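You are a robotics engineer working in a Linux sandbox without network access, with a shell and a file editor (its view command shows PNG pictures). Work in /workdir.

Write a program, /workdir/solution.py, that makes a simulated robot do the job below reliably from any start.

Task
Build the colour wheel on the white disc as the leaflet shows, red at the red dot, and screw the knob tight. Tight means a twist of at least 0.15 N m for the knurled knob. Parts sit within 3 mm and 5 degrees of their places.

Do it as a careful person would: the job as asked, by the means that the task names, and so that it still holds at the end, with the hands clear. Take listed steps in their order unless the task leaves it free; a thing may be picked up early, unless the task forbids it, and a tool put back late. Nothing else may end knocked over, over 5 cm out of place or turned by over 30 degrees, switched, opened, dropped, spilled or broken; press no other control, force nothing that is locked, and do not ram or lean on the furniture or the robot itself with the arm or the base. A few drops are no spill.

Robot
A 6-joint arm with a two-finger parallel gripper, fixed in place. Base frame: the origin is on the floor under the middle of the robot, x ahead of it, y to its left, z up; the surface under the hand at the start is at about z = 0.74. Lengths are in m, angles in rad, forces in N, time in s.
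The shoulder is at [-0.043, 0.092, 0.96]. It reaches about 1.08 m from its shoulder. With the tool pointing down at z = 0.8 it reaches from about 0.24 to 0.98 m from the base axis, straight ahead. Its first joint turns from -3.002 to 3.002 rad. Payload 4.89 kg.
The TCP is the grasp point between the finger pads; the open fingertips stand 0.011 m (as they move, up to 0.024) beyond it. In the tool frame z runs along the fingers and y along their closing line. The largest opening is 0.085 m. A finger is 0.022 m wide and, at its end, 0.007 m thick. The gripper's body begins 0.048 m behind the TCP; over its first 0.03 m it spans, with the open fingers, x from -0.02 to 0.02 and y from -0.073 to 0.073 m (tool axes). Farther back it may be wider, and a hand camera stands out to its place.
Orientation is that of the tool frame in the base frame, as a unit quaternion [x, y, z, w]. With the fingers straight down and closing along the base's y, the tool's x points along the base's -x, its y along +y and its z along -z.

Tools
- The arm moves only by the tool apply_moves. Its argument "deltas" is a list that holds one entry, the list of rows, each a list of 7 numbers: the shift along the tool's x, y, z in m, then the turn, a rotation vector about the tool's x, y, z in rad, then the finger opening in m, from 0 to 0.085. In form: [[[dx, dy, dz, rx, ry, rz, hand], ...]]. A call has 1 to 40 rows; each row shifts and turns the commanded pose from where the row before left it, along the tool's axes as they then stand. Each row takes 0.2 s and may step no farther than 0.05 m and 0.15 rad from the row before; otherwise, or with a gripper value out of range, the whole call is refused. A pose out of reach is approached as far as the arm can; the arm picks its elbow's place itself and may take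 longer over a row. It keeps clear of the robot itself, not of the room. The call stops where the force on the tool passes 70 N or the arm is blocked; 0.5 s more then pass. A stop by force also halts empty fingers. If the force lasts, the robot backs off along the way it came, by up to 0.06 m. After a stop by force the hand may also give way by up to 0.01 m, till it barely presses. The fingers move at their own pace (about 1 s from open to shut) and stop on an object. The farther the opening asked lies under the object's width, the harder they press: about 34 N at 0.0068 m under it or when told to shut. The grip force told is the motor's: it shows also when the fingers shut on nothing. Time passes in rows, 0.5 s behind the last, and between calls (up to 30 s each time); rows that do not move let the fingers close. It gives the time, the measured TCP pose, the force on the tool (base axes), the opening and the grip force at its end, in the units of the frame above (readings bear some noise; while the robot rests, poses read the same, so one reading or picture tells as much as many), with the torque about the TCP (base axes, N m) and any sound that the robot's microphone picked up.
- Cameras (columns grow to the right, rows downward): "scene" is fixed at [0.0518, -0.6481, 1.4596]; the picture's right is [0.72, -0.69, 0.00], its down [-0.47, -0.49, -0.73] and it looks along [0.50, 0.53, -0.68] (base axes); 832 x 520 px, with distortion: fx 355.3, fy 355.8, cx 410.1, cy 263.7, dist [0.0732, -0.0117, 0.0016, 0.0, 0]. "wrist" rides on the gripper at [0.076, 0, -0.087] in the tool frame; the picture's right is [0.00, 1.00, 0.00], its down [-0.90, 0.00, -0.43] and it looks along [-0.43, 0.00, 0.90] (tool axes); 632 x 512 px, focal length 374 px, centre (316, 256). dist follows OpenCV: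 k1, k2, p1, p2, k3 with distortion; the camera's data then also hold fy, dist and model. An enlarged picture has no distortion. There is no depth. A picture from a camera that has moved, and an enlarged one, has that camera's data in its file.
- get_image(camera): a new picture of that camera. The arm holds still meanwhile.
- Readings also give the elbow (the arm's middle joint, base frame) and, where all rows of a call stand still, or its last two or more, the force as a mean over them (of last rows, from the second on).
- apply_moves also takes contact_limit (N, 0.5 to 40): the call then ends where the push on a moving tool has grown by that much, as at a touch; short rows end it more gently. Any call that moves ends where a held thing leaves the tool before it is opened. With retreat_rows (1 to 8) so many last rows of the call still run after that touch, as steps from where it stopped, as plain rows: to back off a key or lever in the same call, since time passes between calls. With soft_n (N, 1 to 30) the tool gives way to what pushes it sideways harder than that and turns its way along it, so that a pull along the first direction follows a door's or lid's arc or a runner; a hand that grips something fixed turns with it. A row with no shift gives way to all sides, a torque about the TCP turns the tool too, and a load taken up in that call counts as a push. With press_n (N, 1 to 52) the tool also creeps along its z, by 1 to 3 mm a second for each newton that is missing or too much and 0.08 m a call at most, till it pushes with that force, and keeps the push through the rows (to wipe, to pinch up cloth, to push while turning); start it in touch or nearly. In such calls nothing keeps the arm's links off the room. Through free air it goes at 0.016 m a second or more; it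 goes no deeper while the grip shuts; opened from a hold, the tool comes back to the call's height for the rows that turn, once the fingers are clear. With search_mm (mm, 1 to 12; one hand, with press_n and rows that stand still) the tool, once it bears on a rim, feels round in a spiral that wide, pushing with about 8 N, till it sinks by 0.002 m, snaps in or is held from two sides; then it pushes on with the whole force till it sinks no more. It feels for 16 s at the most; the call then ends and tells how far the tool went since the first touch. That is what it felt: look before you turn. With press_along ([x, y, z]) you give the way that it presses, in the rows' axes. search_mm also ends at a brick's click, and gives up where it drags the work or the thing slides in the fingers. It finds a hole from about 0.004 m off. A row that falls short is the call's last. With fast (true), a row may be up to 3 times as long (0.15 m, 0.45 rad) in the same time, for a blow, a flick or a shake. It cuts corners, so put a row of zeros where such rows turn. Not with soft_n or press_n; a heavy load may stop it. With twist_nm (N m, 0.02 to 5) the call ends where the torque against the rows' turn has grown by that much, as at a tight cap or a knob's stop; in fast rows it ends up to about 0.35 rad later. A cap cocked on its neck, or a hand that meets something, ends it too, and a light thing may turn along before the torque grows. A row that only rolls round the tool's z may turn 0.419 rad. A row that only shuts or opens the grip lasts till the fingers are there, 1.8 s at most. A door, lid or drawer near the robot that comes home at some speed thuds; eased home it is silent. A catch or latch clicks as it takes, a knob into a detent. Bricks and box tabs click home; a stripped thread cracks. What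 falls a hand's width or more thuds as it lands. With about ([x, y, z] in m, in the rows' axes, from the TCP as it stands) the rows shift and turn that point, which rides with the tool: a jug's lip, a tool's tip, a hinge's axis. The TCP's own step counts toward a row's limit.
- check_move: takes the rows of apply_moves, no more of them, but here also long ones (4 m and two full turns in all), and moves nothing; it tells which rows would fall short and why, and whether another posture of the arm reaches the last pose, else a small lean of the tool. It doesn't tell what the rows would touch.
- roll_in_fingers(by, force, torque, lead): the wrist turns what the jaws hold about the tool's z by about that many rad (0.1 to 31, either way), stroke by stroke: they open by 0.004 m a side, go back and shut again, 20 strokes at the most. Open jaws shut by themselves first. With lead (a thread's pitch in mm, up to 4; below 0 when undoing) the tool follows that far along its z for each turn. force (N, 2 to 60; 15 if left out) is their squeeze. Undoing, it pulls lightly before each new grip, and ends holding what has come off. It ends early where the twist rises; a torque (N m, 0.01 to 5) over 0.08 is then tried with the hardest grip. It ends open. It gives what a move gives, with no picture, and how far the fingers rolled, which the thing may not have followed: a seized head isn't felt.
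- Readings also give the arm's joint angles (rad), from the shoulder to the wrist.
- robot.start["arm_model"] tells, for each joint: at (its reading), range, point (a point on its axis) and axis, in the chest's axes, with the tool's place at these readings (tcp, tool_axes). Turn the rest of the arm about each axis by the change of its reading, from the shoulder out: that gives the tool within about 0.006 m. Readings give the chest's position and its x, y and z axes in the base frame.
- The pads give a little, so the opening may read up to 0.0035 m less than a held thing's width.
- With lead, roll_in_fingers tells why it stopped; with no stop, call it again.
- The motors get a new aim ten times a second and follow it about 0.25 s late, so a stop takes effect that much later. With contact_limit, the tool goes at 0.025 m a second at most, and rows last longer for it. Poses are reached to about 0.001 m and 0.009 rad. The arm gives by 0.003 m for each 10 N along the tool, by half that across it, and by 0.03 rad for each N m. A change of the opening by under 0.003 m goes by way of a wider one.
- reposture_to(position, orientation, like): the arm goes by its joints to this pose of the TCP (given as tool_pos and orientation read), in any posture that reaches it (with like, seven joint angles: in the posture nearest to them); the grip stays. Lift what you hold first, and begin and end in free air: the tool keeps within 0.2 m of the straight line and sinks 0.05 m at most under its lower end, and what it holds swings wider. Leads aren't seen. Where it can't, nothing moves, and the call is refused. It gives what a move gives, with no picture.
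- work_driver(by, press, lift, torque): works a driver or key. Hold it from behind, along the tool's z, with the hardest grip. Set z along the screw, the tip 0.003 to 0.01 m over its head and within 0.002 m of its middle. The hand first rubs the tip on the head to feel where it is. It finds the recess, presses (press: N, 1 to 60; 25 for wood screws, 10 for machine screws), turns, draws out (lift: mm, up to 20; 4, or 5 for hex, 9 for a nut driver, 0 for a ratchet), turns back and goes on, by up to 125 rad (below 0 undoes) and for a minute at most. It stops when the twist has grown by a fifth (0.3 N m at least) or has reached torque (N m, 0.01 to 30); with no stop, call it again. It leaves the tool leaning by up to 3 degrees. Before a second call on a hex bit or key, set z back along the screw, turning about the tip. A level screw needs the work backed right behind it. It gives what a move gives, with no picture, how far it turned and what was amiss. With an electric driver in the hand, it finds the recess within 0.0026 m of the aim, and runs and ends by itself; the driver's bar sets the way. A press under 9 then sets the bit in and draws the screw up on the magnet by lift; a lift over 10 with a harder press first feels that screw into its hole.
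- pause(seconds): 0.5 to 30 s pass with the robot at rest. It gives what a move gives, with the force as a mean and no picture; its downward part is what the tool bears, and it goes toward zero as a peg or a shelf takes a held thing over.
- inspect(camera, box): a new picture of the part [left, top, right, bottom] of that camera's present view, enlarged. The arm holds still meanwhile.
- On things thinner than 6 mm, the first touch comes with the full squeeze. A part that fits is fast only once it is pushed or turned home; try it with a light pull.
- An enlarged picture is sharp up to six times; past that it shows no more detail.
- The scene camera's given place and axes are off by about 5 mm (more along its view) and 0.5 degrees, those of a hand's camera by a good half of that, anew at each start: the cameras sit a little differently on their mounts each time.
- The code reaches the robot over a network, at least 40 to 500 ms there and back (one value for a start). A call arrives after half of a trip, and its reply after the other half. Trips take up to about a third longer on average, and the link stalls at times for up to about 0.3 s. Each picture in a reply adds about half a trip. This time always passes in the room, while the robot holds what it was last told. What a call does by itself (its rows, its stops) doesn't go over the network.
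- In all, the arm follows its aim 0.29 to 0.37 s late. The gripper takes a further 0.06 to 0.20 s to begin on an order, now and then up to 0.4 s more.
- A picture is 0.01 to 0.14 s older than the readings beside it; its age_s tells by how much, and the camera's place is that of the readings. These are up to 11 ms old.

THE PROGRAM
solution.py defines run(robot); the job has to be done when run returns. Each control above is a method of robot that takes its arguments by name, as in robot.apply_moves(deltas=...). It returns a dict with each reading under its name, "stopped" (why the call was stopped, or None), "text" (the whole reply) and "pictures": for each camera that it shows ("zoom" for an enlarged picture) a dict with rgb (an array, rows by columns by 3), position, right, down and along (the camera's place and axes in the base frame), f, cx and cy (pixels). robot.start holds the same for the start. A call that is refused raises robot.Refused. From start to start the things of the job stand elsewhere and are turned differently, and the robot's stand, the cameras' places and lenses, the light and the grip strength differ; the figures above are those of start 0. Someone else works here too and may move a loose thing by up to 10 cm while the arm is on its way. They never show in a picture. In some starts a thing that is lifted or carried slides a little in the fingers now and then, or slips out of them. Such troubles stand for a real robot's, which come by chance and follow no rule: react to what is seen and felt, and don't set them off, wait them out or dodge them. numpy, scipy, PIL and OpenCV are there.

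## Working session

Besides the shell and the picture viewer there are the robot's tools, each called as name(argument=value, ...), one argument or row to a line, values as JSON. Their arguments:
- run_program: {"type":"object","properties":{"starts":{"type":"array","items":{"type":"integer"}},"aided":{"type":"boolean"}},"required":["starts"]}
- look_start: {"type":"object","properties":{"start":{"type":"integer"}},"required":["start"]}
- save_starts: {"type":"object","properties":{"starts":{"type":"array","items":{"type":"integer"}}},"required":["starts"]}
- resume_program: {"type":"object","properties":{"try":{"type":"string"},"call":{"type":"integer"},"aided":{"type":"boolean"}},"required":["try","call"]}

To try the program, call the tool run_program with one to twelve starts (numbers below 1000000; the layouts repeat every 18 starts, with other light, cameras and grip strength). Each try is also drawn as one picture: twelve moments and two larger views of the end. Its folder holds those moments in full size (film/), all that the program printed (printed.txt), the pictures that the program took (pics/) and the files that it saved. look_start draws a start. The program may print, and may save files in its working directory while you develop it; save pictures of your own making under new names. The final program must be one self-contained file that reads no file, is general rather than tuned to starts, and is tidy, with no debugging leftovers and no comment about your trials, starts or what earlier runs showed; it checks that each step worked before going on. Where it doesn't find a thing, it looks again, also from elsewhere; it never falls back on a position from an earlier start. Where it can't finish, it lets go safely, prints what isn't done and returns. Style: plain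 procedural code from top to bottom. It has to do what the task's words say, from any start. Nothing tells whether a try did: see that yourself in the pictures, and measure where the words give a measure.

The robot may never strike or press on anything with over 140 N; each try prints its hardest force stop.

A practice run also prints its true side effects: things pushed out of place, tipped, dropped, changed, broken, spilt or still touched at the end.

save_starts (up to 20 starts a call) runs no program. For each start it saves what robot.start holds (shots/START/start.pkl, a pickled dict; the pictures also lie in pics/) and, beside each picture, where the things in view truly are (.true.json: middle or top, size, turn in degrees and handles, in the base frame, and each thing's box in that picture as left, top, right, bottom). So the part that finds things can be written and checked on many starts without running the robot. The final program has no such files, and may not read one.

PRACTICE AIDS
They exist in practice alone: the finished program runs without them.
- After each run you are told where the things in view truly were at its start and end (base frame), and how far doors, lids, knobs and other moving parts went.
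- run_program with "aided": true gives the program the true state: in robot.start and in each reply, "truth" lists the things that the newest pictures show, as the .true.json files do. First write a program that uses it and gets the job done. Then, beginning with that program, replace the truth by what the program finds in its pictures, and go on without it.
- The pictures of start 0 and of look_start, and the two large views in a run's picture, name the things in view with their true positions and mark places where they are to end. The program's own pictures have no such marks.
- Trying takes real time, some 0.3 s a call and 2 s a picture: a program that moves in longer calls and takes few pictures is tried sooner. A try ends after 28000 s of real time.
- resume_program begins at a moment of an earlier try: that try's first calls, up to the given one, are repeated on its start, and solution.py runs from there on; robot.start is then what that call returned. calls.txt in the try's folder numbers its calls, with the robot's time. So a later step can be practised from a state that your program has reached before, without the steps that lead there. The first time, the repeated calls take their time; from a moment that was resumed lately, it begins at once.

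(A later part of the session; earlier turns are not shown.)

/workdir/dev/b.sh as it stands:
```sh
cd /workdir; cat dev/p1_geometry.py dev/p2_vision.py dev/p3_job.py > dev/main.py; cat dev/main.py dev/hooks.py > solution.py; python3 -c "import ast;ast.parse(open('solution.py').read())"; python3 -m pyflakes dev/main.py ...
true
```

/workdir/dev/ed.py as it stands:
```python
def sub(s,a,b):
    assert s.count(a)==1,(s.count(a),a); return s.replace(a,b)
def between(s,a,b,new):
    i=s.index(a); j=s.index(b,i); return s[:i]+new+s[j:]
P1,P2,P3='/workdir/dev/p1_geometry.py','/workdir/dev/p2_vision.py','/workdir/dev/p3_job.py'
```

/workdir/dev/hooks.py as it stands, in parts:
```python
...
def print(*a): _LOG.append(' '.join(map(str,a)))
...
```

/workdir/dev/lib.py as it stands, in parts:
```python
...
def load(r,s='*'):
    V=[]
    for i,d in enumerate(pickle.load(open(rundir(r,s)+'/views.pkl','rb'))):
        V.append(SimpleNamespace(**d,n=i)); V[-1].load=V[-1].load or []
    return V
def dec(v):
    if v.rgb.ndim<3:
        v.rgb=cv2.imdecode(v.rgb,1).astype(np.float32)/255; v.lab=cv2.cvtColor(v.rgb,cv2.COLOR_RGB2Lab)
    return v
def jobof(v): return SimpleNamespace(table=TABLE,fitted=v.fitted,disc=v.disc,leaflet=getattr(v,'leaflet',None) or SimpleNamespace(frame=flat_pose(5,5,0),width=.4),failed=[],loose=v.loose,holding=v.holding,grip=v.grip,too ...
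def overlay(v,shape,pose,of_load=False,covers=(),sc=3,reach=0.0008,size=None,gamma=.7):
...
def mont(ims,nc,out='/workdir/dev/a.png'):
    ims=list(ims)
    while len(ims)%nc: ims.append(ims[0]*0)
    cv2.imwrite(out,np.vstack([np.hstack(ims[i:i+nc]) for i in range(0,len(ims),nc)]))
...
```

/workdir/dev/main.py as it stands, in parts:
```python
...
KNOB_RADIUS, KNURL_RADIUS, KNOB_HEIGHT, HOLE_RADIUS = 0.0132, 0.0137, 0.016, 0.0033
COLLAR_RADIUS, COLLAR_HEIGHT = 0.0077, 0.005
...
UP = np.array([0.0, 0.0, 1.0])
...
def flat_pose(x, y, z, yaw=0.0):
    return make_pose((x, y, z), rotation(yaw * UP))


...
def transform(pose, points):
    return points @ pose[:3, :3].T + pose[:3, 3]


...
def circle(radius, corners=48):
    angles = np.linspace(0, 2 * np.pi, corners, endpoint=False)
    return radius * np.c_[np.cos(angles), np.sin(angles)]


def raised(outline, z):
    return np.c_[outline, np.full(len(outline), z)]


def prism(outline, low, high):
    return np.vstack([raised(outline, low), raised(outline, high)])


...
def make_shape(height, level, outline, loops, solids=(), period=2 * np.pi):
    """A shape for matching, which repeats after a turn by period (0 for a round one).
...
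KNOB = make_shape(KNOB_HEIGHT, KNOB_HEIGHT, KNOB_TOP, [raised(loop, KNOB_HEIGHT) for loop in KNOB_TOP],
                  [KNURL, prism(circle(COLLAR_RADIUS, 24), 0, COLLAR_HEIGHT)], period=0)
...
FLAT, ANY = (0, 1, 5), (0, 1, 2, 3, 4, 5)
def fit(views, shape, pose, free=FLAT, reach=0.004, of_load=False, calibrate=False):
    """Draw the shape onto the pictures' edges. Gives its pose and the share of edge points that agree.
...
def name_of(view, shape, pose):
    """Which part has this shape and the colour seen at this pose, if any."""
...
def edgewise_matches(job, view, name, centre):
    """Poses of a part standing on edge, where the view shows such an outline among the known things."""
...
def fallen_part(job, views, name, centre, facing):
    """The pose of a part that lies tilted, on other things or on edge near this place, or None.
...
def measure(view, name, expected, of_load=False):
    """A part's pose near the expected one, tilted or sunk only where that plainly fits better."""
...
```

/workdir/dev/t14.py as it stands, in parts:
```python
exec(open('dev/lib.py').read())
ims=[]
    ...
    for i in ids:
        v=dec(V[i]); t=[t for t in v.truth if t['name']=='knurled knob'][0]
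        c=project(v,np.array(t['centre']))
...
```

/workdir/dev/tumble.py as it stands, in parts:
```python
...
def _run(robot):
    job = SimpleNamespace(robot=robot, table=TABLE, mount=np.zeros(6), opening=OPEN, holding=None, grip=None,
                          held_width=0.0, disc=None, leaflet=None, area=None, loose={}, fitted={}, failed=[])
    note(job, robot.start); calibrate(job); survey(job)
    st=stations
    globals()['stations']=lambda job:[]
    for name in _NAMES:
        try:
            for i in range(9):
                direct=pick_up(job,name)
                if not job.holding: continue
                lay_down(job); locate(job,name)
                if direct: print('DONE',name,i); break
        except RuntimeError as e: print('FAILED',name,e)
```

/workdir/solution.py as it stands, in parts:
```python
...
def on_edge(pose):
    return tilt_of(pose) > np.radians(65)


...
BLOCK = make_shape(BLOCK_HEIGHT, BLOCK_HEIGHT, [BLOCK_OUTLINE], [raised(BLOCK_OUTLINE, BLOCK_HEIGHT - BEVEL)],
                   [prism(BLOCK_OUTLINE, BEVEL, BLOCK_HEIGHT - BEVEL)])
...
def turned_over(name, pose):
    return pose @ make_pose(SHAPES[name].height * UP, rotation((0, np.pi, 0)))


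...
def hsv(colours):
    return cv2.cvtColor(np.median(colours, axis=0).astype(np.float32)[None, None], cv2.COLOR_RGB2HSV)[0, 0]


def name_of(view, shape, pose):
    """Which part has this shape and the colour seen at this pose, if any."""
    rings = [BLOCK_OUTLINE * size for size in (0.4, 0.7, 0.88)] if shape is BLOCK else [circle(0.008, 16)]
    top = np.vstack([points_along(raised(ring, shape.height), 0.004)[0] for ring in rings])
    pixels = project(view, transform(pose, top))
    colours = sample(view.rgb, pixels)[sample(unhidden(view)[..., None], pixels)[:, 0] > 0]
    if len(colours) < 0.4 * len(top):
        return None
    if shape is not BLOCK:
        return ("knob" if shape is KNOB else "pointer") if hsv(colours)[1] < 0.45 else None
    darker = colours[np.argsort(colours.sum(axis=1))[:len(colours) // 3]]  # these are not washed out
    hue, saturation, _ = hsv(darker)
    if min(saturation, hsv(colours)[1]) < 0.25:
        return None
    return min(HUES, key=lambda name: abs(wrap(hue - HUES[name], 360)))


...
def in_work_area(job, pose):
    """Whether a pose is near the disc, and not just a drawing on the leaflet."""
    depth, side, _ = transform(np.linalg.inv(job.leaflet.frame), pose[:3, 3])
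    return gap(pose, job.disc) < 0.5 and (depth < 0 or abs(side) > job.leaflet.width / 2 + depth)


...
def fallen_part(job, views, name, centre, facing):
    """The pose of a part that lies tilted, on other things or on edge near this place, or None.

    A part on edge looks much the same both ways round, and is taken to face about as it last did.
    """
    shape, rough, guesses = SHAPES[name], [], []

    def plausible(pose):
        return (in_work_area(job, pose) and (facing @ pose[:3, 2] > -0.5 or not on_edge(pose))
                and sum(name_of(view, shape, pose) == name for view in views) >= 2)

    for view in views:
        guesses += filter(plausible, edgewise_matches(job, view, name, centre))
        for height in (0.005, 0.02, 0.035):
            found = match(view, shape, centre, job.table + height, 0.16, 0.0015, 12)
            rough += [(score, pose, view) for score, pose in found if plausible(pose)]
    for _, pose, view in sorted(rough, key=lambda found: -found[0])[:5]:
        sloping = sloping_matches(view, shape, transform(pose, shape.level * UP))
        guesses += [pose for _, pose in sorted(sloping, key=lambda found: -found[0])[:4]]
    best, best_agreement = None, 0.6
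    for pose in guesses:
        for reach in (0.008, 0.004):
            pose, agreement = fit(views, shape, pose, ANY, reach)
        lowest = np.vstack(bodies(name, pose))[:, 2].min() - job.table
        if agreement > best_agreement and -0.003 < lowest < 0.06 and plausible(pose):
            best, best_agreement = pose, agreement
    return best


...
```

View /workdir/dev/a.png

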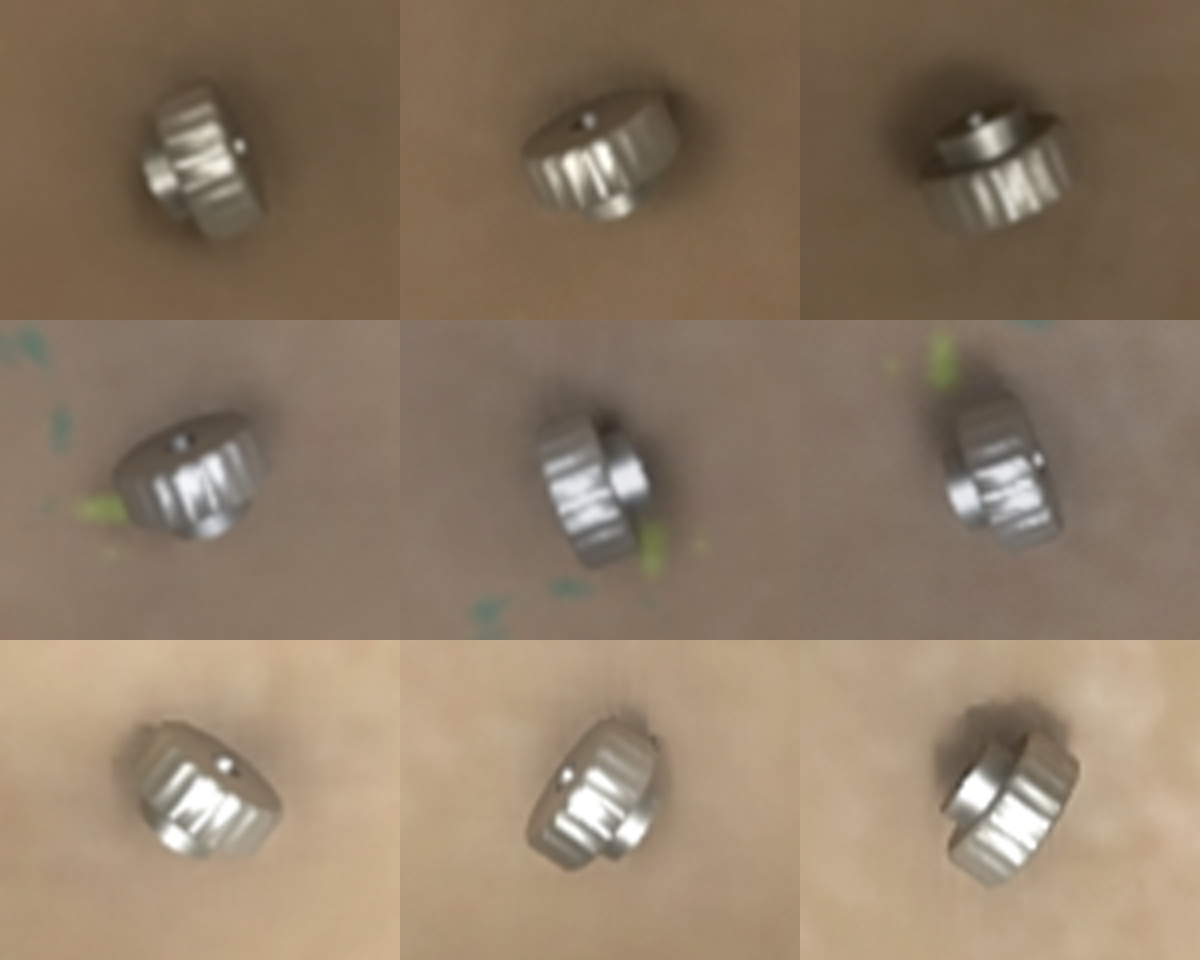

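```bash
cd /workdir && cat > dev/t15.py <<'E'
exec(open('dev/lib.py').read())
for r,s,ids in ((29,12,(17,18,19)),(29,0,(12,13,14)),(29,5,(12,13,14)),(27,12,(45,46,47))):
    V=load(r,s); views=[dec(V[i]) for i in ids]; job=jobof(views[0]); job.loose=dict(views[-1].loose); job.loose.pop('knob',None)
    t=[t for t in views[0].truth if t['name']=='knurled knob'][0]; c=np.array(t['centre'])
    print(r,s,t['centre'],t['yaw'])
    res=[]
    for v in views:
        for pose in edgewise_matches(job,v,'knob',c+[.02,0,0]):
            p0=pose
            for reach in (.008,.004): pose,ag=fit(views,KNOB,pose,ANY,reach)
            res.append((ag,np.linalg.norm(transform(p0,.008*UP)-c),np.round(1000*(transform(pose,.008*UP)-c),1),np.round(pose[:3,2],2),[name_of(w,KNOB,pose) for w in views]))
    for x in sorted(res,key=lambda x:-x[0])[:7]: print('  %.2f %.3f'%x[:2],*x[2:])
    t0=time.time(); p=fallen_part(job,views,'knob',c+[.02,0,0],UP); print(' fallen',None if p is None else (np.round(1000*(transform(p,.008*UP)-c),1),np.round(p[:3,2],2)),'%.0fs'%(time.time()-t0))
E
python3 dev/t15.py
```

```text
29 12 [0.624, 0.618, 0.754] 62.0
  0.68 0.005 [0.7 0.5 0. ] [-0.89  0.46  0.01] ['knob', None, 'knob']
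  0.67 0.002 [0.7 0.5 0. ] [-0.89  0.46  0.01] ['knob', None, 'knob']
  0.55 0.127 [121.3 -47.8  -5.3] [-0.97  0.1  -0.23] [None, None, None]
  0.54 0.126 [121.3 -47.8  -5.3] [-0.97  0.09 -0.23] [None, None, None]
  0.46 0.005 [-1.8  2.4  0.2] [ 0.87 -0.46  0.18] ['knob', 'knob', 'knob']
  0.45 0.002 [-1.7  2.5  0.1] [ 0.87 -0.45  0.18] ['knob', 'knob', 'knob']
  0.40 0.122 [120.9  17.2  -4.3] [-1.   -0.09 -0.  ] ['knob', 'knob', 'knob']
 fallen (array([0.7, 0.5, 0. ]), array([-0.89,  0.46,  0.01])) 24s
29 0 [0.625, 0.128, 0.754] 110.0
  0.71 0.003 [ 0.1 -0.8  1.4] [-0.94 -0.35  0.01] ['knob', 'knob', 'knob']
  0.68 0.004 [ 0.1 -0.8  1.3] [-0.94 -0.35  0.01] ['knob', 'knob', 'knob']
  0.52 0.098 [-99.3  34.8  -7.1] [-1.   -0.01  0.04] [None, 'knob', 'knob']
  0.47 0.095 [-99.3  27.8  -7.4] [-1.   -0.    0.04] [None, 'knob', 'knob']
  0.46 0.144 [ 74.3 129.8  -7.1] [0.04 0.87 0.48] ['knob', None, 'knob']
  0.42 0.004 [-2.1 -3.2 -2.6] [0.93 0.31 0.17] ['knob', 'knob', 'knob']
  0.42 0.144 [ 72.9 135.3  -6.2] [-0.05 -0.87 -0.49] ['knob', None, 'knob']
 fallen (array([ 0.1, -0.8,  1.4]), array([-0.94, -0.35,  0.01])) 29s
29 5 [0.491, 0.364, 0.754] -99.0
  0.71 0.004 [-0.1 -0.3  0.9] [-0.99  0.14  0.  ] ['knob', 'knob', 'knob']
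  0.71 0.002 [-0.1 -0.3  1. ] [-0.99  0.14  0.  ] ['knob', 'knob', 'knob']
  0.70 0.001 [-0.1 -0.3  0.8] [-0.99  0.14  0.  ] ['knob', 'knob', 'knob']
  0.54 0.002 [-1.4 -4.9 -0.2] [ 0.99 -0.07 -0.1 ] ['knob', 'knob', 'knob']
  0.52 0.116 [ 22.  117.5  -0.2] [-0.91  0.37 -0.17] ['knob', 'knob', 'knob']
  0.43 0.001 [-0.5  1.  -3. ] [0.94 0.33 0.02] ['knob', 'knob', 'knob']
  0.42 0.010 [-0.3  3.  -5.1] [-0.97  0.16 -0.18] ['knob', 'knob', 'knob']
 fallen (array([-0.1, -0.3,  0.9]), array([-0.99,  0.14,  0.  ])) 28s
27 12 [0.624, 0.601, 0.754] 60.0
  0.68 0.005 [-0.1 -0.1 -0.4] [-0.87  0.48  0.01] ['knob', 'knob', 'knob']
  0.52 0.121 [121.4 -30.7  -5.9] [-0.97  0.1  -0.22] [None, None, None]
  0.51 0.119 [121.3 -30.8  -5.7] [-0.97  0.1  -0.23] [None, None, None]
  0.44 0.001 [-2.2  2.1 -0.1] [ 0.85 -0.49  0.17] ['knob', 'knob', 'knob']
  0.44 0.157 [137.8  76.1  -0.7] [-0.75 -0.15 -0.64] ['knob', 'knob', 'knob']
  0.43 0.126 [121.   34.5  -5.2] [-0.99 -0.11  0.01] [None, 'knob', 'knob']
  0.43 0.110 [119.8 -29.9  -7.5] [ 0.99 -0.15  0.  ] [None, None, None]
 fallen (array([-0.1, -0.1, -0.4]), array([-0.87,  0.48,  0.01])) 34s
```

```bash
cd /workdir && python3 - <<'E'
exec(open('dev/ed.py').read())
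s=open(P3).read()
s=sub(s,"A part on edge looks much the same both ways round, and is taken to face about as it last did.","A block on edge looks much the same both ways round, and is taken to face about as it last did.")
s=sub(s,"""        return (in_work_area(job, pose) and (facing @ pose[:3, 2] > -0.5 or not on_edge(pose))
                and sum(name_of(view, shape, pose) == name for view in views) >= 2)
""","""        if shape is BLOCK and on_edge(pose) and facing @ pose[:3, 2] < -0.5:
            return False
        return in_work_area(job, pose) and sum(name_of(view, shape, pose) == name for view in views) >= 2
""")
open(P3,'w').write(s)
s=open(P2).read()
s=sub(s,"if hsv(colours)[1] < 0.45 else None","if hsv(colours)[1] < 0.55 else None")
open(P2,'w').write(s)
E
cat > dev/tumble_knob.py <<'E'

_fs=free_spot; _flipped=[]
def free_spot(job):
    if on_edge(job.tool@job.grip) and not _flipped:
        _flipped.append(1); job.grip=turned_over(job.holding,job.grip); print('FAKE FLIP')
    return _fs(job)
E
sh dev/b.sh; cat dev/tumble.py dev/tumble_knob.py >> solution.py; echo "_NAMES=['knob']" >> solution.py; sed -i 's/for i in range(9):/for i in range(14):/' solution.py; tail -1 solution.py
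```

```text
_NAMES=['knob']
```

run_program(
  starts=[12,0,5],
  aided=true,
)

```text
start 12: the program ran to its end; ended at 211 s after 84 calls; force stops 0; side effects: none; picture: runs/030_start12/film.png
truly, at the start (base frame, m): wheel disc middle [0.347, 0.719, 0.773], turned 4.0 degrees; red colour block middle [0.522, 0.543, 0.748], turned 72.0 degrees; orange colour block middle [0.151, 0.667, 0.748], turned -15.0 degrees; yellow colour block middle [0.638, 0.852, 0.748], turned 40.0 degrees; green colour block middle [0.127, 0.475, 0.748], turned 32.0 degrees; teal colour block middle [0.388, 0.465, 0.748], turned 81.0 degrees; blue colour block middle [0.062, 0.878, 0.748], turned -80.0 degrees; purple colour block middle [0.017, 0.616, 0.748], turned 92.0 degrees; pink colour block middle [0.568, 0.756, 0.748], turned 171.0 degrees; three-armed pointer middle [0.266, 0.495, 0.747], turned -80.0 degrees; knurled knob middle [0.589, 0.554, 0.748], turned -5.0 degrees
truly, at the end (base frame, m): wheel disc middle [0.347, 0.719, 0.773], turned 4.0 degrees; red colour block middle [0.522, 0.543, 0.748], turned 72.0 degrees; orange colour block middle [0.151, 0.667, 0.748], turned -15.0 degrees; yellow colour block middle [0.638, 0.852, 0.748], turned 40.0 degrees; green colour block middle [0.127, 0.475, 0.748], turned 32.0 degrees; teal colour block middle [0.388, 0.465, 0.748], turned 81.0 degrees; blue colour block middle [0.062, 0.878, 0.748], turned -80.0 degrees; purple colour block middle [0.017, 0.616, 0.748], turned 92.0 degrees; pink colour block middle [0.568, 0.756, 0.748], turned 171.0 degrees; three-armed pointer middle [0.266, 0.495, 0.747], turned -80.0 degrees; knurled knob middle [0.618, 0.626, 0.748], turned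 177.0 degrees; pressure block middle [0.745, 0.635, 0.747], turned 4.0 degrees; brass spacer middle [0.745, 0.57, 0.746], turned -5.0 degrees; thumb nut middle [0.745, 0.705, 0.748], turned 0.0 degrees; pressure block middle [0.805, 0.635, 0.747], turned -4.0 degrees; brass spacer middle [0.805, 0.57, 0.746], turned 5.0 degrees
[]

start 0: the program ran to its end; ended at 308 s after 146 calls; force stops 0; side effects: none; picture: runs/030_start0/film.png
truly, at the start (base frame, m): wheel disc middle [0.7, 0.375, 0.773], turned -45.0 degrees; red colour block middle [0.504, 0.168, 0.748], turned 89.0 degrees; orange colour block middle [0.457, 0.469, 0.748], turned -99.0 degrees; yellow colour block middle [0.896, 0.26, 0.748], turned -172.0 degrees; green colour block middle [0.375, 0.538, 0.748], turned 73.0 degrees; teal colour block middle [0.737, 0.152, 0.748], turned 7.0 degrees; blue colour block middle [0.568, 0.614, 0.748], turned -138.0 degrees; purple colour block middle [0.61, 0.516, 0.748], turned -124.0 degrees; pink colour block middle [0.843, 0.087, 0.748], turned -59.0 degrees; three-armed pointer middle [0.455, 0.277, 0.747], turned 49.0 degrees; knurled knob middle [0.618, 0.239, 0.748], turned 113.0 degrees
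truly, at the end (base frame, m): wheel disc middle [0.7, 0.375, 0.773], turned -45.0 degrees; red colour block middle [0.504, 0.168, 0.748], turned 89.0 degrees; orange colour block middle [0.457, 0.469, 0.748], turned -99.0 degrees; yellow colour block middle [0.896, 0.26, 0.748], turned -172.0 degrees; green colour block middle [0.375, 0.538, 0.748], turned 73.0 degrees; teal colour block middle [0.737, 0.152, 0.748], turned 7.0 degrees; blue colour block middle [0.568, 0.614, 0.748], turned -138.0 degrees; purple colour block middle [0.61, 0.516, 0.748], turned -124.0 degrees; pink colour block middle [0.843, 0.087, 0.748], turned -59.0 degrees; three-armed pointer middle [0.455, 0.277, 0.747], turned 49.0 degrees; knurled knob middle [0.612, 0.126, 0.748], turned 122.0 degrees; brass spacer middle [0.894, -0.017, 0.746], turned -50.0 degrees; pressure block middle [0.94, 0.029, 0.747], turned -41.0 degrees; brass spacer middle [0.937, -0.06, 0.746], turned -40.0 degrees; thumb nut middle [0.99, 0.078, 0.748], turned -45.0 degrees; pressure block middle [0.983, -0.014, 0.747], turned -49.0 degrees
[]

start 5: the program ran to its end; ended at 281 s after 104 calls; force stops 0; side effects: none; picture: runs/030_start5/film.png
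truly, at the start (base frame, m): wheel disc middle [0.746, 0.342, 0.773], turned -50.0 degrees; red colour block middle [0.817, 0.14, 0.748], turned -41.0 degrees; orange colour block middle [0.659, 0.514, 0.748], turned -50.0 degrees; yellow colour block middle [1.025, 0.218, 0.748], turned -54.0 degrees; green colour block middle [0.401, 0.216, 0.748], turned -67.0 degrees; teal colour block middle [0.668, 0.107, 0.748], turned 65.0 degrees; blue colour block middle [0.561, 0.62, 0.748], turned 84.0 degrees; purple colour block middle [0.494, 0.497, 0.748], turned 71.0 degrees; pink colour block middle [0.919, 0.11, 0.748], turned -123.0 degrees; three-armed pointer middle [0.538, 0.223, 0.747], turned 44.0 degrees; knurled knob middle [0.652, 0.199, 0.748], turned 180.0 degrees
truly, at the end (base frame, m): wheel disc middle [0.746, 0.342, 0.773], turned -50.0 degrees; red colour block middle [0.817, 0.14, 0.748], turned -41.0 degrees; orange colour block middle [0.659, 0.514, 0.748], turned -50.0 degrees; yellow colour block middle [1.025, 0.218, 0.748], turned -54.0 degrees; green colour block middle [0.401, 0.216, 0.748], turned -67.0 degrees; teal colour block middle [0.668, 0.107, 0.748], turned 65.0 degrees; blue colour block middle [0.561, 0.62, 0.748], turned 84.0 degrees; purple colour block middle [0.494, 0.497, 0.748], turned 71.0 degrees; pink colour block middle [0.919, 0.11, 0.748], turned -123.0 degrees; three-armed pointer middle [0.538, 0.223, 0.747], turned 44.0 degrees; knurled knob middle [0.502, 0.346, 0.748], turned -94.0 degrees
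[]
```

```bash
cd /workdir && for s in 12 0 5; do echo == $s; sed -n '/> pick_up/,$p' runs/030_start$s/log.txt | grep -v "^time\|parts_in\|  ! t=\|^pick_up" | cut -c1-150 | head -70; done
```

```text
== 12
> pick_up (knob) t=47
  plan_grip (knob) = ((0, (0, 0), 0.5236, 0.0275, 0.0400, 0.0030, True), 0.0000, True)
  measure knob V11 <588.8 553.7 739.8 y0.0 t0.0> d [-0.6 -0.3  0. ] [0. 0. 0.] ag 0.85
the knob part lies upside down
  plan_grip (knob) = ((0, (0, 0), 5.7596, 0.0275, 0.0400, 0.0030, True), -0.7854, False)
> lay_down () t=84
  free_spot () = <604.3 629.6 762.4 y152.3 t47.9>
  let_go <114.1 263.3 -38.4 y-27.5 t87.3> [0.1, -0.7, -0.5] tool tilt 47.9 roll 80
> locate (knob) t=97
  fallen_part (knob) = <630.3 614.5 754.3 y-117.1 t89.5>
LOC knob V12-14 ([0.623, 0.618, 0.754], 90) found (array([0.623, 0.618, 0.754]), array([-0.89,  0.45,  0.01]))
> pick_up (knob) t=115
  plan_grip (knob) = ((0, (0, 0), 1.5708, 0.0275, 0.0450, 0.0080, False), 0.0000, False)
  measure knob V15 <630.2 614.2 753.9 y-117.1 t89.5> d [ 0.4 -0.4  0. ] [0. 0. 0.] ag 0.80
> lay_down () t=164
FAKE FLIP
  free_spot () = <609.2 628.9 763.0 y153.2 t47.9>
  let_go <112.6 262.9 -43.7 y155.9 t42.4> [0.5, 0.6, 1.3] tool tilt 47.8 roll 78
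> locate (knob) t=175
LOC knob V16-16 ([0.617, 0.624, 0.748], 180) found (array([0.616, 0.623, 0.748]), array([0., 0., 1.]))
> pick_up (knob) t=181
  plan_grip (knob) = ((0, (0, 0), 0.5236, 0.0275, 0.0400, 0.0030, True), 0.0000, True)
  measure knob V17 <616.7 624.2 734.9 y-0.0 t2.0> d [ 1.   0.9 -4.9] [-1.1  1.7  0. ] ag 0.71
> pick_up (knob) t=185
  plan_grip (knob) = ((0, (0, 0), 0.5236, 0.0275, 0.0400, 0.0030, True), 0.0000, True)
  measure knob V18 <616.5 624.2 734.9 y-0.0 t2.0> d [-0.2 -0.   0. ] [-0. -0. -0.] ag 0.69
  fit shows_underside (V18) <616.5 624.2 734.9 y-0.0 t2.0> d [-0.  0.  0.] [-0. -0. -0.] ag 0.00 
> lay_down () t=197
  free_spot () = <617.1 625.7 769.2 y-110.1 t0.5>
  let_go <111.2 264.2 -58.4 y126.3 t0.1> [0.5, 1.2, 0.4] tool tilt 0.4 roll -31
> locate (knob) t=207
LOC knob V19-19 ([0.618, 0.626, 0.748], 180) found (array([0.616, 0.625, 0.748]), array([0., 0., 1.]))
DONE knob 3
cpu 64 pictures 20
== 0
> pick_up (knob) t=46
  plan_grip (knob) = ((0, (0, 0), 0.5236, 0.0275, 0.0400, 0.0030, True), 0.0000, True)
  measure knob V11 <617.8 239.1 739.9 y0.0 t0.0> d [ 0.3 -0.4  0. ] [0. 0. 0.] ag 0.89
the knob part lies upside down
  plan_grip (knob) = ((0, (0, 0), 0.5236, 0.0275, 0.0400, 0.0030, True), -0.7854, False)
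> lay_down () t=80
  free_spot () = <602.2 122.9 762.5 y-160.2 t47.9>
  let_go <234.8 115.0 -38.3 y-119.8 t87.2> [-1.1, 0.6, 1.1] tool tilt 47.9 roll -31
> locate (knob) t=94
  fallen_part (knob) = <630.0 134.1 755.7 y107.6 t89.6>
LOC knob V12-14 ([0.623, 0.132, 0.754], 90) found (array([0.623, 0.131, 0.756]), array([-0.94, -0.34,  0.01]))
> pick_up (knob) t=110
  plan_grip (knob) = ((0, (0, 0), 1.5708, 0.0275, 0.0450, 0.0080, False), 0.0000, False)
  measure knob V15 <630.0 134.1 754.3 y107.6 t89.6> d [-1.4  0.3  0. ] [-0. -0.  0.] ag 0.69
> lay_down () t=155
FAKE FLIP
  free_spot () = <606.9 125.7 762.7 y-159.9 t47.9>
  let_go <236.2 113.9 -44.2 y141.3 t42.7> [-0.7, 0.1, 0.0] tool tilt 47.8 roll -31
> locate (knob) t=167
LOC knob V16-16 ([0.612, 0.126, 0.748], 180) found (array([0.61 , 0.126, 0.748]), array([0., 0., 1.]))
> pick_up (knob) t=171
  plan_grip (knob) = ((0, (0, 0), 0.0000, 0.0275, 0.0400, 0.0030, True), 0.0000, True)
  measure knob V17 <612.1 125.7 735.0 y-0.0 t0.3> d [ 1.7 -0.3 -4.9] [-0.1  0.2  0. ] ag 0.74
> pick_up (knob) t=175
  plan_grip (knob) = ((0, (0, 0), 0.5236, 0.0275, 0.0400, 0.0030, True), 0.0000, True)
  measure knob V18 <612.3 125.9 735.0 y-0.0 t0.3> d [0.2 0.1 0. ] [-0.  0. -0.] ag 0.71
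  fit shows_underside (V18) <612.3 125.9 735.0 y-0.0 t0.3> d [ 0. -0.  0.] [-0.  0. -0.] ag 0.00 
the fingers did not get hold of the knob part
  > locate (knob) t=190
LOC knob V19-19 ([0.612, 0.126, 0.748], 180) found (array([0.611, 0.126, 0.748]), array([0., 0., 1.]))
> pick_up (knob) t=194
  plan_grip (knob) = ((0, (0, 0), 0.0000, 0.0275, 0.0400, 0.0030, True), 0.0000, True)
  measure knob V20 <612.2 125.8 734.9 y0.0 t0.2> d [ 1.7  0.  -5. ] [-0.  -0.2  0. ] ag 0.74
> pick_up (knob) t=197
  plan_grip (knob) = ((0, (0, 0), 0.0000, 0.0275, 0.0400, 0.0030, True), 0.0000, True)
  measure knob V21 <611.9 126.0 734.9 y0.0 t0.2> d [-0.3  0.3 -0. ] [ 0. -0. -0.] ag 0.72
  fit shows_underside (V21) <611.9 126.0 734.9 y0.0 t0.2> d [0. 0. 0.] [ 0. -0. -0.] ag 0.00 
the fingers did not get hold of the knob part
  > locate (knob) t=209
LOC knob V22-22 ([0.612, 0.126, 0.748], 180) found (array([0.61 , 0.126, 0.748]), array([0., 0., 1.]))
> pick_up (knob) t=211
  plan_grip (knob) = ((0, (0, 0), 5.7596, 0.0275, 0.0400, 0.0030, True), 0.0000, True)
  measure knob V23 <612.1 125.8 735.1 y0.0 t0.7> d [ 1.9  0.1 -4.8] [-0.7 -0.1  0. ] ag 0.69
> pick_up (knob) t=215
  plan_grip (knob) = ((0, (0, 0), 4.7124, 0.0275, 0.0400, 0.0030, True), 0.0000, True)
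  measure knob V24 <611.8 125.7 735.1 y0.0 t0.7> d [-0.3 -0.1  0. ] [ 0. -0.  0.] ag 0.74
  fit shows_underside (V24) <611.8 125.7 735.1 y0.0 t0.7> d [0. 0. 0.] [ 0. -0.  0.] ag 0.00 
the fingers did not get hold of the knob part
  > locate (knob) t=231
LOC knob V25-25 ([0.612, 0.126, 0.748], 180) found (array([0.61 , 0.126, 0.748]), array([0., 0., 1.]))
> pick_up (knob) t=237
  plan_grip (knob) = ((0, (0, 0), 5.7596, 0.0275, 0.0400, 0.0030, True), 0.0000, True)
  measure knob V26 <612.0 126.0 734.8 y-0.0 t0.4> d [ 1.7  0.3 -5.1] [ 0.2 -0.4  0. ] ag 0.79
> pick_up (knob) t=241
  plan_grip (knob) = ((0, (0, 0), 3.6652, 0.0275, 0.0400, 0.0030, True), 0.0000, True)
  measure knob V27 <612.0 125.8 734.8 y-0.0 t0.4> d [-0.  -0.3 -0. ] [ 0. -0.  0.] ag 0.69
  fit shows_underside (V27) <612.0 125.8 734.8 y-0.0 t0.4> d [-0.  0.  0.] [ 0. -0.  0.] ag 0.00 
the fingers did not get hold of the knob part
  > locate (knob) t=259
LOC knob V28-28 ([0.612, 0.126, 0.748], 180) found (array([0.611, 0.126, 0.748]), array([0., 0., 1.]))
> pick_up (knob) t=266
  plan_grip (knob) = ((0, (0, 0), 5.7596, 0.0275, 0.0400, 0.0030, True), 0.0000, True)
  measure knob V29 <612.2 125.9 734.9 y0.0 t0.3> d [ 1.6  0.2 -5. ] [-0.  -0.3  0. ] ag 0.79
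> pick_up (knob) t=270
  plan_grip (knob) = ((0, (0, 0), 5.7596, 0.0275, 0.0400, 0.0030, True), 0.0000, True)
  measure knob V30 <612.1 125.9 734.9 y0.0 t0.3> d [-0.2  0.   0. ] [-0. -0.  0.] ag 0.79
  fit shows_underside (V30) <611.9 126.1 734.9 y0.0 t0.3> d [-0.2  0.2  0. ] [-0. -0.  0.] ag 0.54 
the fingers did not get hold of the knob part
  > locate (knob) t=282
LOC knob V31-31 ([0.612, 0.126, 0.748], 180) found (array([0.611, 0.126, 0.748]), array([0., 0., 1.]))
== 5
> pick_up (knob) t=58
  plan_grip (knob) = ((0, (0, 0), 0.0000, 0.0275, 0.0400, 0.0030, True), 0.0000, True)
  measure knob V11 <652.2 199.0 739.9 y0.0 t0.0> d [-0.2  0.7  0. ] [0. 0. 0.] ag 0.93
the knob part lies upside down
  plan_grip (knob) = ((0, (0, 0), 5.7596, 0.0275, 0.0400, 0.0030, True), -0.7854, False)
> lay_down () t=98
  free_spot () = <469.6 368.2 762.7 y171.6 t47.9>
  let_go <185.9 -189.0 -38.4 y47.3 t87.2> [-0.2, 0.3, 0.7] tool tilt 47.9 roll 51
> locate (knob) t=114
  fallen_part (knob) = <499.2 368.5 753.6 y82.3 t89.3>
LOC knob V12-14 ([0.491, 0.37, 0.754], 90) found (array([0.491, 0.37 , 0.754]), array([-0.99,  0.13,  0.01]))
> pick_up (knob) t=134
  plan_grip (knob) = ((0, (0, 0), 1.5708, 0.0275, 0.0450, 0.0080, False), 0.0000, False)
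  measure knob V15 <499.3 368.8 754.2 y82.3 t89.3> d [ 0.5 -0.5  0. ] [ 0. -0.  0.] ag 0.82
> lay_down () t=181
FAKE FLIP
  free_spot () = <473.7 366.9 762.5 y172.6 t47.9>
  let_go <188.6 -187.9 -43.6 y53.0 t42.5> [-0.8, 0.0, 0.7] tool tilt 47.8 roll 49
> locate (knob) t=194
LOC knob V16-16 ([0.48, 0.364, 0.748], 180) found (array([0.479, 0.364, 0.748]), array([0., 0., 1.]))
> pick_up (knob) t=199
  plan_grip (knob) = ((0, (0, 0), 0.5236, 0.0275, 0.0400, 0.0030, True), 0.0000, True)
  measure knob V17 <478.6 363.6 739.9 y0.0 t0.0> d [0. 0. 0.] [0. 0. 0.] ag 0.00
  > locate (knob) t=204
LOC knob V18-18 ([0.516, 0.318, 0.748], 180) found (array([0.514, 0.318, 0.748]), array([0., 0., 1.]))
> pick_up (knob) t=206
  plan_grip (knob) = ((0, (0, 0), 0.5236, 0.0275, 0.0400, 0.0030, True), 0.0000, True)
  measure knob V19 <516.2 317.9 735.0 y0.0 t0.9> d [ 2.   0.  -4.9] [0.6 0.6 0. ] ag 0.75
> pick_up (knob) t=212
  plan_grip (knob) = ((0, (0, 0), 5.7596, 0.0275, 0.0400, 0.0030, True), 0.0000, True)
  measure knob V20 <516.4 318.0 735.0 y0.0 t0.9> d [0.3 0.  0. ] [-0.  0. -0.] ag 0.78
  fit shows_underside (V20) <516.1 318.2 735.0 y0.0 t0.9> d [-0.4  0.3  0. ] [-0.  0. -0.] ag 0.58 
the fingers did not get hold of the knob part
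  > locate (knob) t=231
LOC knob V21-21 ([0.516, 0.318, 0.748], 180) found (array([0.515, 0.317, 0.748]), array([0., 0., 1.]))
> pick_up (knob) t=236
  plan_grip (knob) = ((0, (0, 0), 0.5236, 0.0275, 0.0400, 0.0030, True), 0.0000, True)
  measure knob V22 <516.1 317.9 735.0 y0.0 t0.7> d [ 1.2  0.8 -4.9] [0.3 0.7 0. ] ag 0.78
> pick_up (knob) t=241
  plan_grip (knob) = ((0, (0, 0), 2.6180, 0.0275, 0.0400, 0.0030, True), 0.0000, True)
  measure knob V23 <515.9 317.7 735.0 y0.0 t0.7> d [-0.2 -0.1  0. ] [ 0.  0. -0.] ag 0.79
  fit shows_underside (V23) <515.9 317.7 735.0 y0.0 t0.7> d [0. 0. 0.] [ 0.  0. -0.] ag 0.00 
> lay_down () t=263
  free_spot () = <501.6 346.2 768.6 y-66.9 t0.2>
  let_go <184.5 -160.4 -58.3 y103.4 t0.3> [-0.5, 0.1, 0.4] tool tilt 0.3 roll -89
> locate (knob) t=274
LOC knob V24-24 ([0.502, 0.346, 0.748], 180) found (array([0.5  , 0.346, 0.748]), array([0., 0., 1.]))
DONE knob 6
cpu 57 pictures 25
```

```bash
cd /workdir && cat > dev/t16.py <<'E'
exec(open('dev/lib.py').read())
import re
RING=make_shape(KNOB_HEIGHT,KNOB_HEIGHT,[],[raised(circle(COLLAR_RADIUS,24),KNOB_HEIGHT)])
FULL=make_shape(KNOB_HEIGHT,KNOB_HEIGHT,[],[raised(circle(COLLAR_RADIUS,24),KNOB_HEIGHT),raised(circle(HOLE_RADIUS,16),KNOB_HEIGHT),raised(circle(KNURL_RADIUS,32),KNOB_HEIGHT-COLLAR_HEIGHT)],[transform(turned_over('knob',np.eye(4)),s) for s in KNOB.solids],0)
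ims=[]
for d in sorted(glob.glob('runs/02[2-9]_start*')+glob.glob('runs/030_start*')+glob.glob('runs/01[78]_start*')):
    r,s=d[5:8],d.split('start')[1]; V=None
    for m in re.finditer(r'measure knob V(\d+) <(\S+) (\S+) (7[34]\S+) y\S+ t(\S+)>',open(d+'/log.txt').read()):
        if float(m[5])>20: continue
        V=V or load(r,s); v=dec(V[int(m[1])]); t=[t for t in v.truth or [] if t['name']=='knurled knob']
        if not t or np.hypot(t[0]['centre'][0]*1000-float(m[2]),t[0]['centre'][1]*1000-float(m[3]))>5: continue
        p=flat_pose(float(m[2])/1000,float(m[3])/1000,.74)
        pose,ag=measure(v,'knob',p)
        a=[fit([v],RING,pose@flat_pose(0,0,z),(0,1),.001)[1] for z in (0,.005)]
        b=[fit([v],FULL,pose@flat_pose(0,0,z),(0,1),.003)[1] for z in (0,.005)]
        print(r,s,m[1],'tilt',t[0]['tilt'],'z %.0f up %.2f'%(pose[2,3]*1000,ag),'ring',np.round(a,2),'full',np.round(b,2))
        if t[0]['tilt']>170 and len(ims)<6: ims.append(overlay(v,FULL,fit([v],FULL,p,(0,1),.003)[0],size=(330,330),sc=4))
mont(ims,3)
E
python3 dev/t16.py
```

```text
Traceback (most recent call last):
  File "/workdir/dev/t16.py", line 8, in <module>
    for m in re.finditer(r'measure knob V(\d+) <(\S+) (\S+) (7[34]\S+) y\S+ t(\S+)>',open(d+'/log.txt').read()):
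                                                                                     ~~~~^^^^^^^^^^^^^^
FileNotFoundError: [Errno 2] No such file or directory: 'runs/017_start3/log.txt'
```

View /workdir/dev/a.png

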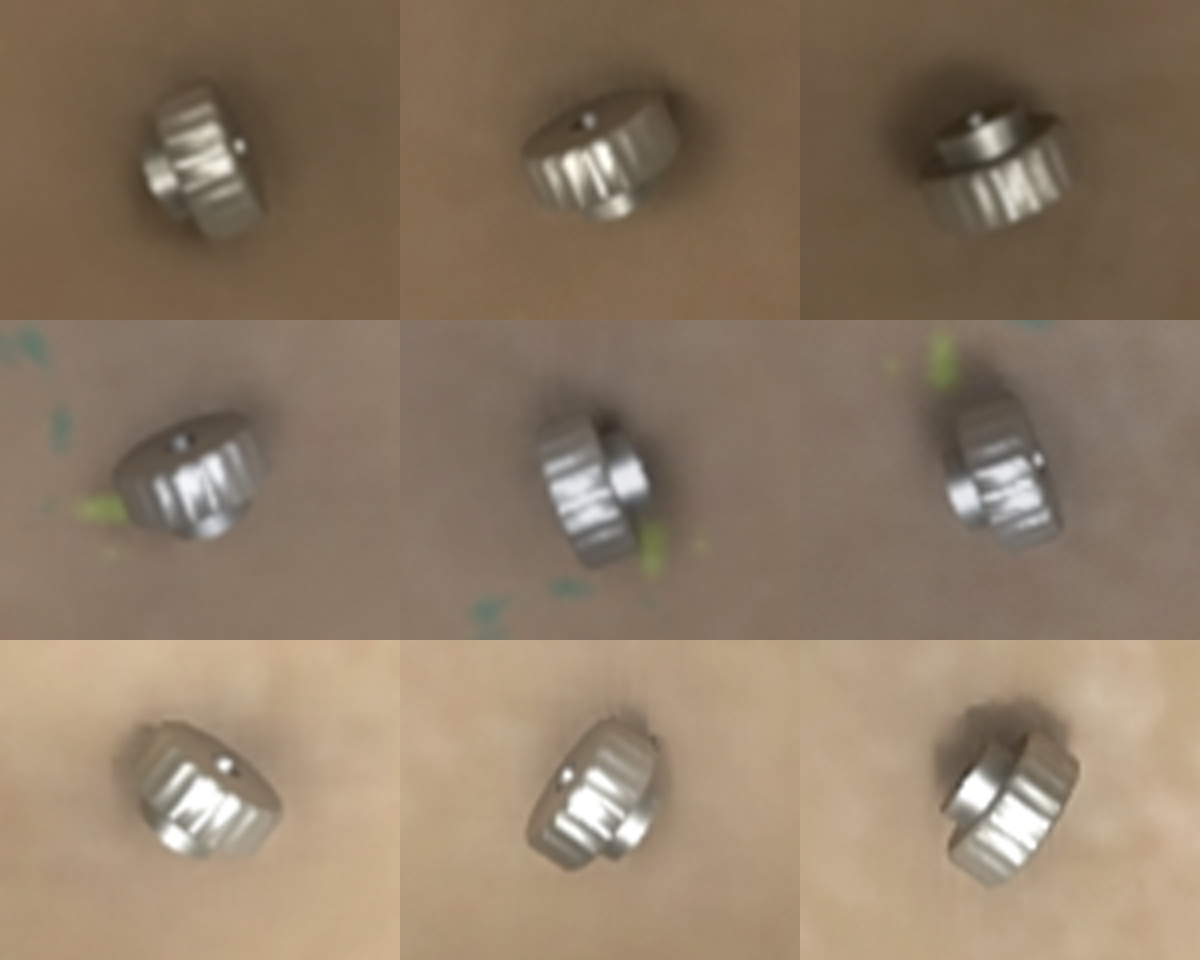

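```bash
cd /workdir && sed -i "s/+glob.glob('runs\/01\[78\]_start\*')//" dev/t16.py && python3 dev/t16.py
```

```text
022 18 40 tilt 0 z 740 up 0.94 ring [0. 0.] full [0.44 0.38]
023 19 69 tilt 0 z 740 up 0.90 ring [0. 0.] full [0.45 0.35]
023 20 38 tilt 0 z 740 up 0.89 ring [0. 0.] full [0.45 0.38]
023 20 39 tilt 0 z 740 up 0.89 ring [0. 0.] full [0.45 0.37]
023 21 45 tilt 0 z 740 up 0.90 ring [0. 0.] full [0.44 0.33]
023 22 43 tilt 0 z 740 up 0.90 ring [0. 0.] full [0.41 0.39]
023 22 45 tilt 0 z 740 up 0.82 ring [0. 0.] full [0.45 0.34]
023 23 40 tilt 0 z 740 up 0.94 ring [0. 0.] full [0.46 0.35]
023 24 42 tilt 0 z 740 up 0.88 ring [0. 0.] full [0.42 0.36]
023 25 40 tilt 0 z 740 up 0.82 ring [0. 0.] full [0.41 0.35]
023 26 40 tilt 0 z 740 up 0.93 ring [0. 0.] full [0.45 0.3 ]
027 0 51 tilt 0 z 740 up 0.78 ring [0. 0.] full [0.38 0.35]
027 12 44 tilt 0 z 740 up 0.80 ring [0. 0.] full [0.39 0.39]
028 0 39 tilt 0 z 740 up 0.88 ring [0. 0.] full [0.43 0.33]
028 12 41 tilt 0 z 740 up 0.88 ring [0. 0.] full [0.28 0.41]
028 5 41 tilt 0 z 740 up 0.94 ring [0. 0.] full [0.49 0.35]
029 0 11 tilt 0 z 740 up 0.90 ring [0. 0.] full [0.43 0.38]
029 12 16 tilt 0 z 740 up 0.82 ring [0. 0.] full [0.4  0.37]
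029 5 11 tilt 0 z 740 up 0.94 ring [0. 0.] full [0.48 0.34]
030 0 11 tilt 0 z 740 up 0.89 ring [0. 0.] full [0.42 0.34]
030 0 17 tilt 180 z 735 up 0.75 ring [0. 0.] full [0.61 0.61]
030 0 18 tilt 180 z 735 up 0.71 ring [0.  0.5] full [0.51 0.7 ]
030 0 20 tilt 180 z 735 up 0.72 ring [0. 0.] full [0.6  0.58]
030 0 21 tilt 180 z 735 up 0.76 ring [0.5 0.5] full [0.55 0.65]
030 0 23 tilt 180 z 735 up 0.68 ring [0. 0.] full [0.63 0.61]
030 0 24 tilt 180 z 735 up 0.74 ring [0.   0.58] full [0.61 0.62]
030 0 26 tilt 180 z 735 up 0.79 ring [0. 0.] full [0.61 0.59]
030 0 27 tilt 180 z 740 up 0.60 ring [0.5  0.58] full [0.68 0.64]
030 0 29 tilt 180 z 735 up 0.79 ring [0. 0.] full [0.58 0.58]
030 0 30 tilt 180 z 735 up 0.79 ring [0.46 0.  ] full [0.58 0.62]
030 0 32 tilt 180 z 736 up 0.70 ring [0.5  0.79] full [0.64 0.48]
030 0 33 tilt 180 z 735 up 0.70 ring [0. 0.] full [0.55 0.53]
030 12 11 tilt 0 z 740 up 0.85 ring [0. 0.] full [0.41 0.36]
030 12 17 tilt 180 z 735 up 0.71 ring [0. 0.] full [0.58 0.64]
030 12 18 tilt 180 z 740 up 0.56 ring [0.   0.62] full [0.62 0.61]
030 5 11 tilt 0 z 740 up 0.93 ring [0. 0.] full [0.47 0.33]
030 5 19 tilt 180 z 735 up 0.75 ring [0.62 0.54] full [0.6  0.66]
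030 5 20 tilt 180 z 735 up 0.80 ring [0.58 0.  ] full [0.63 0.64]
030 5 22 tilt 180 z 735 up 0.78 ring [0.58 0.54] full [0.57 0.67]
030 5 23 tilt 180 z 736 up 0.78 ring [0. 0.] full [0.61 0.57]
```

View /workdir/dev/a.png

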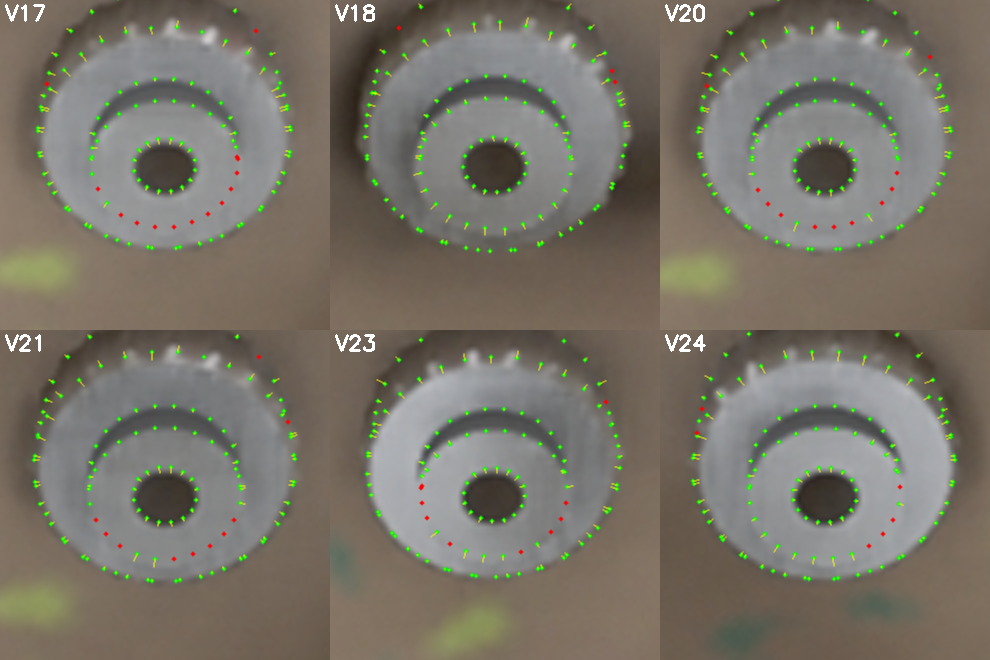

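```bash
cd /workdir && python3 - <<'E'
s=open('dev/t16.py').read()
s=s.replace("RING=make_shape(KNOB_HEIGHT,KNOB_HEIGHT,[],[raised(circle(COLLAR_RADIUS,24),KNOB_HEIGHT)])","RING=make_shape(KNOB_HEIGHT,KNOB_HEIGHT,[],[raised(circle(COLLAR_RADIUS,16),KNOB_HEIGHT),raised(circle(HOLE_RADIUS,16),KNOB_HEIGHT)],[prism(circle(COLLAR_RADIUS,16),KNOB_HEIGHT-COLLAR_HEIGHT,KNOB_HEIGHT)])")
s=s.replace("(0,1),.001)[1] for","(0,1),.002)[1] for").replace("raised(circle(KNURL_RADIUS,32),KNOB_HEIGHT-COLLAR_HEIGHT)","raised(circle(KNOB_RADIUS,32),KNOB_HEIGHT-COLLAR_HEIGHT)").replace("HOLE_RADIUS,16","0.003,16")
open('dev/t16.py','w').write(s)
E
python3 dev/t16.py | awk '{print $1,$2,$3,$5,$7,$9,$11,$12,$14,$15}' | column -c 200
```

```text
bash: column: command not found
```

```bash
cd /workdir && python3 dev/t16.py | awk '{print $5,$7,$9,$11,$12,$14,$15}' | paste - - -
```

```text
0 740 0.94 [0.23 0. full [0.27	0 740 0.90 [0.21 0. full [0.44	0 740 0.89 [0.21 0. full [0.43
0 740 0.89 [0.21 0. full [0.4	0 740 0.90 [0.23 0. full [0.37	0 740 0.90 [0.21 0. full [0.36
0 740 0.82 [0.21 0.21] [0.42 0.39]	0 740 0.94 [0.17 0. full [0.4	0 740 0.88 [0.19 0. full [0.34
0 740 0.82 [0.17 0. full [0.23	0 740 0.93 [0.21 0. full [0.32	0 740 0.78 [0.19 0. full [0.27
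0 740 0.80 [0.19 0. full [0.2	0 740 0.88 [0.21 0. full [0.31	0 740 0.88 [0.19 0. full [0.24
0 740 0.94 [0.19 0. full [0.45	0 740 0.90 [0.25 0. full [0.32	0 740 0.82 [0.21 0. full [0.39
0 740 0.94 [0.21 0. full [0.45	0 740 0.89 [0.21 0. full [0.32	180 735 0.75 [0.25 0.6 full [0.57
180 735 0.71 [0.46 0.67] [0.48 0.8	180 735 0.72 [0.27 0.58] [0.55 0.7	180 735 0.76 [0.21 0.58] [0.47 0.72]
180 735 0.68 [0.23 0.62] [0.52 0.74]	180 735 0.74 [0.38 0.63] [0.51 0.8	180 735 0.79 [0.33 0.65] [0.53 0.73]
180 740 0.60 [0.38 0.75] [0.71 0.61]	180 735 0.79 [0.4 0.58] [0.52 0.72]	180 735 0.79 [0.31 0.58] [0.49 0.7
180 736 0.70 [0.44 0.79] [0.53 0.6	180 735 0.70 [0.37 0.77] [0.52 0.55]	0 740 0.85 [0.19 0. full [0.39
180 735 0.71 [0.48 0.58] [0.45 0.66]	180 740 0.56 [0.27 0.77] [0.65 0.63]	0 740 0.93 [0.17 0. full [0.46
180 735 0.75 [0.33 0.6 full [0.54	180 735 0.80 [0.35 0.58] [0.51 0.7	180 735 0.78 [0.37 0.67] [0.55 0.81]
180 736 0.78 [0.37 0.62] [0.54 0.71]		
```

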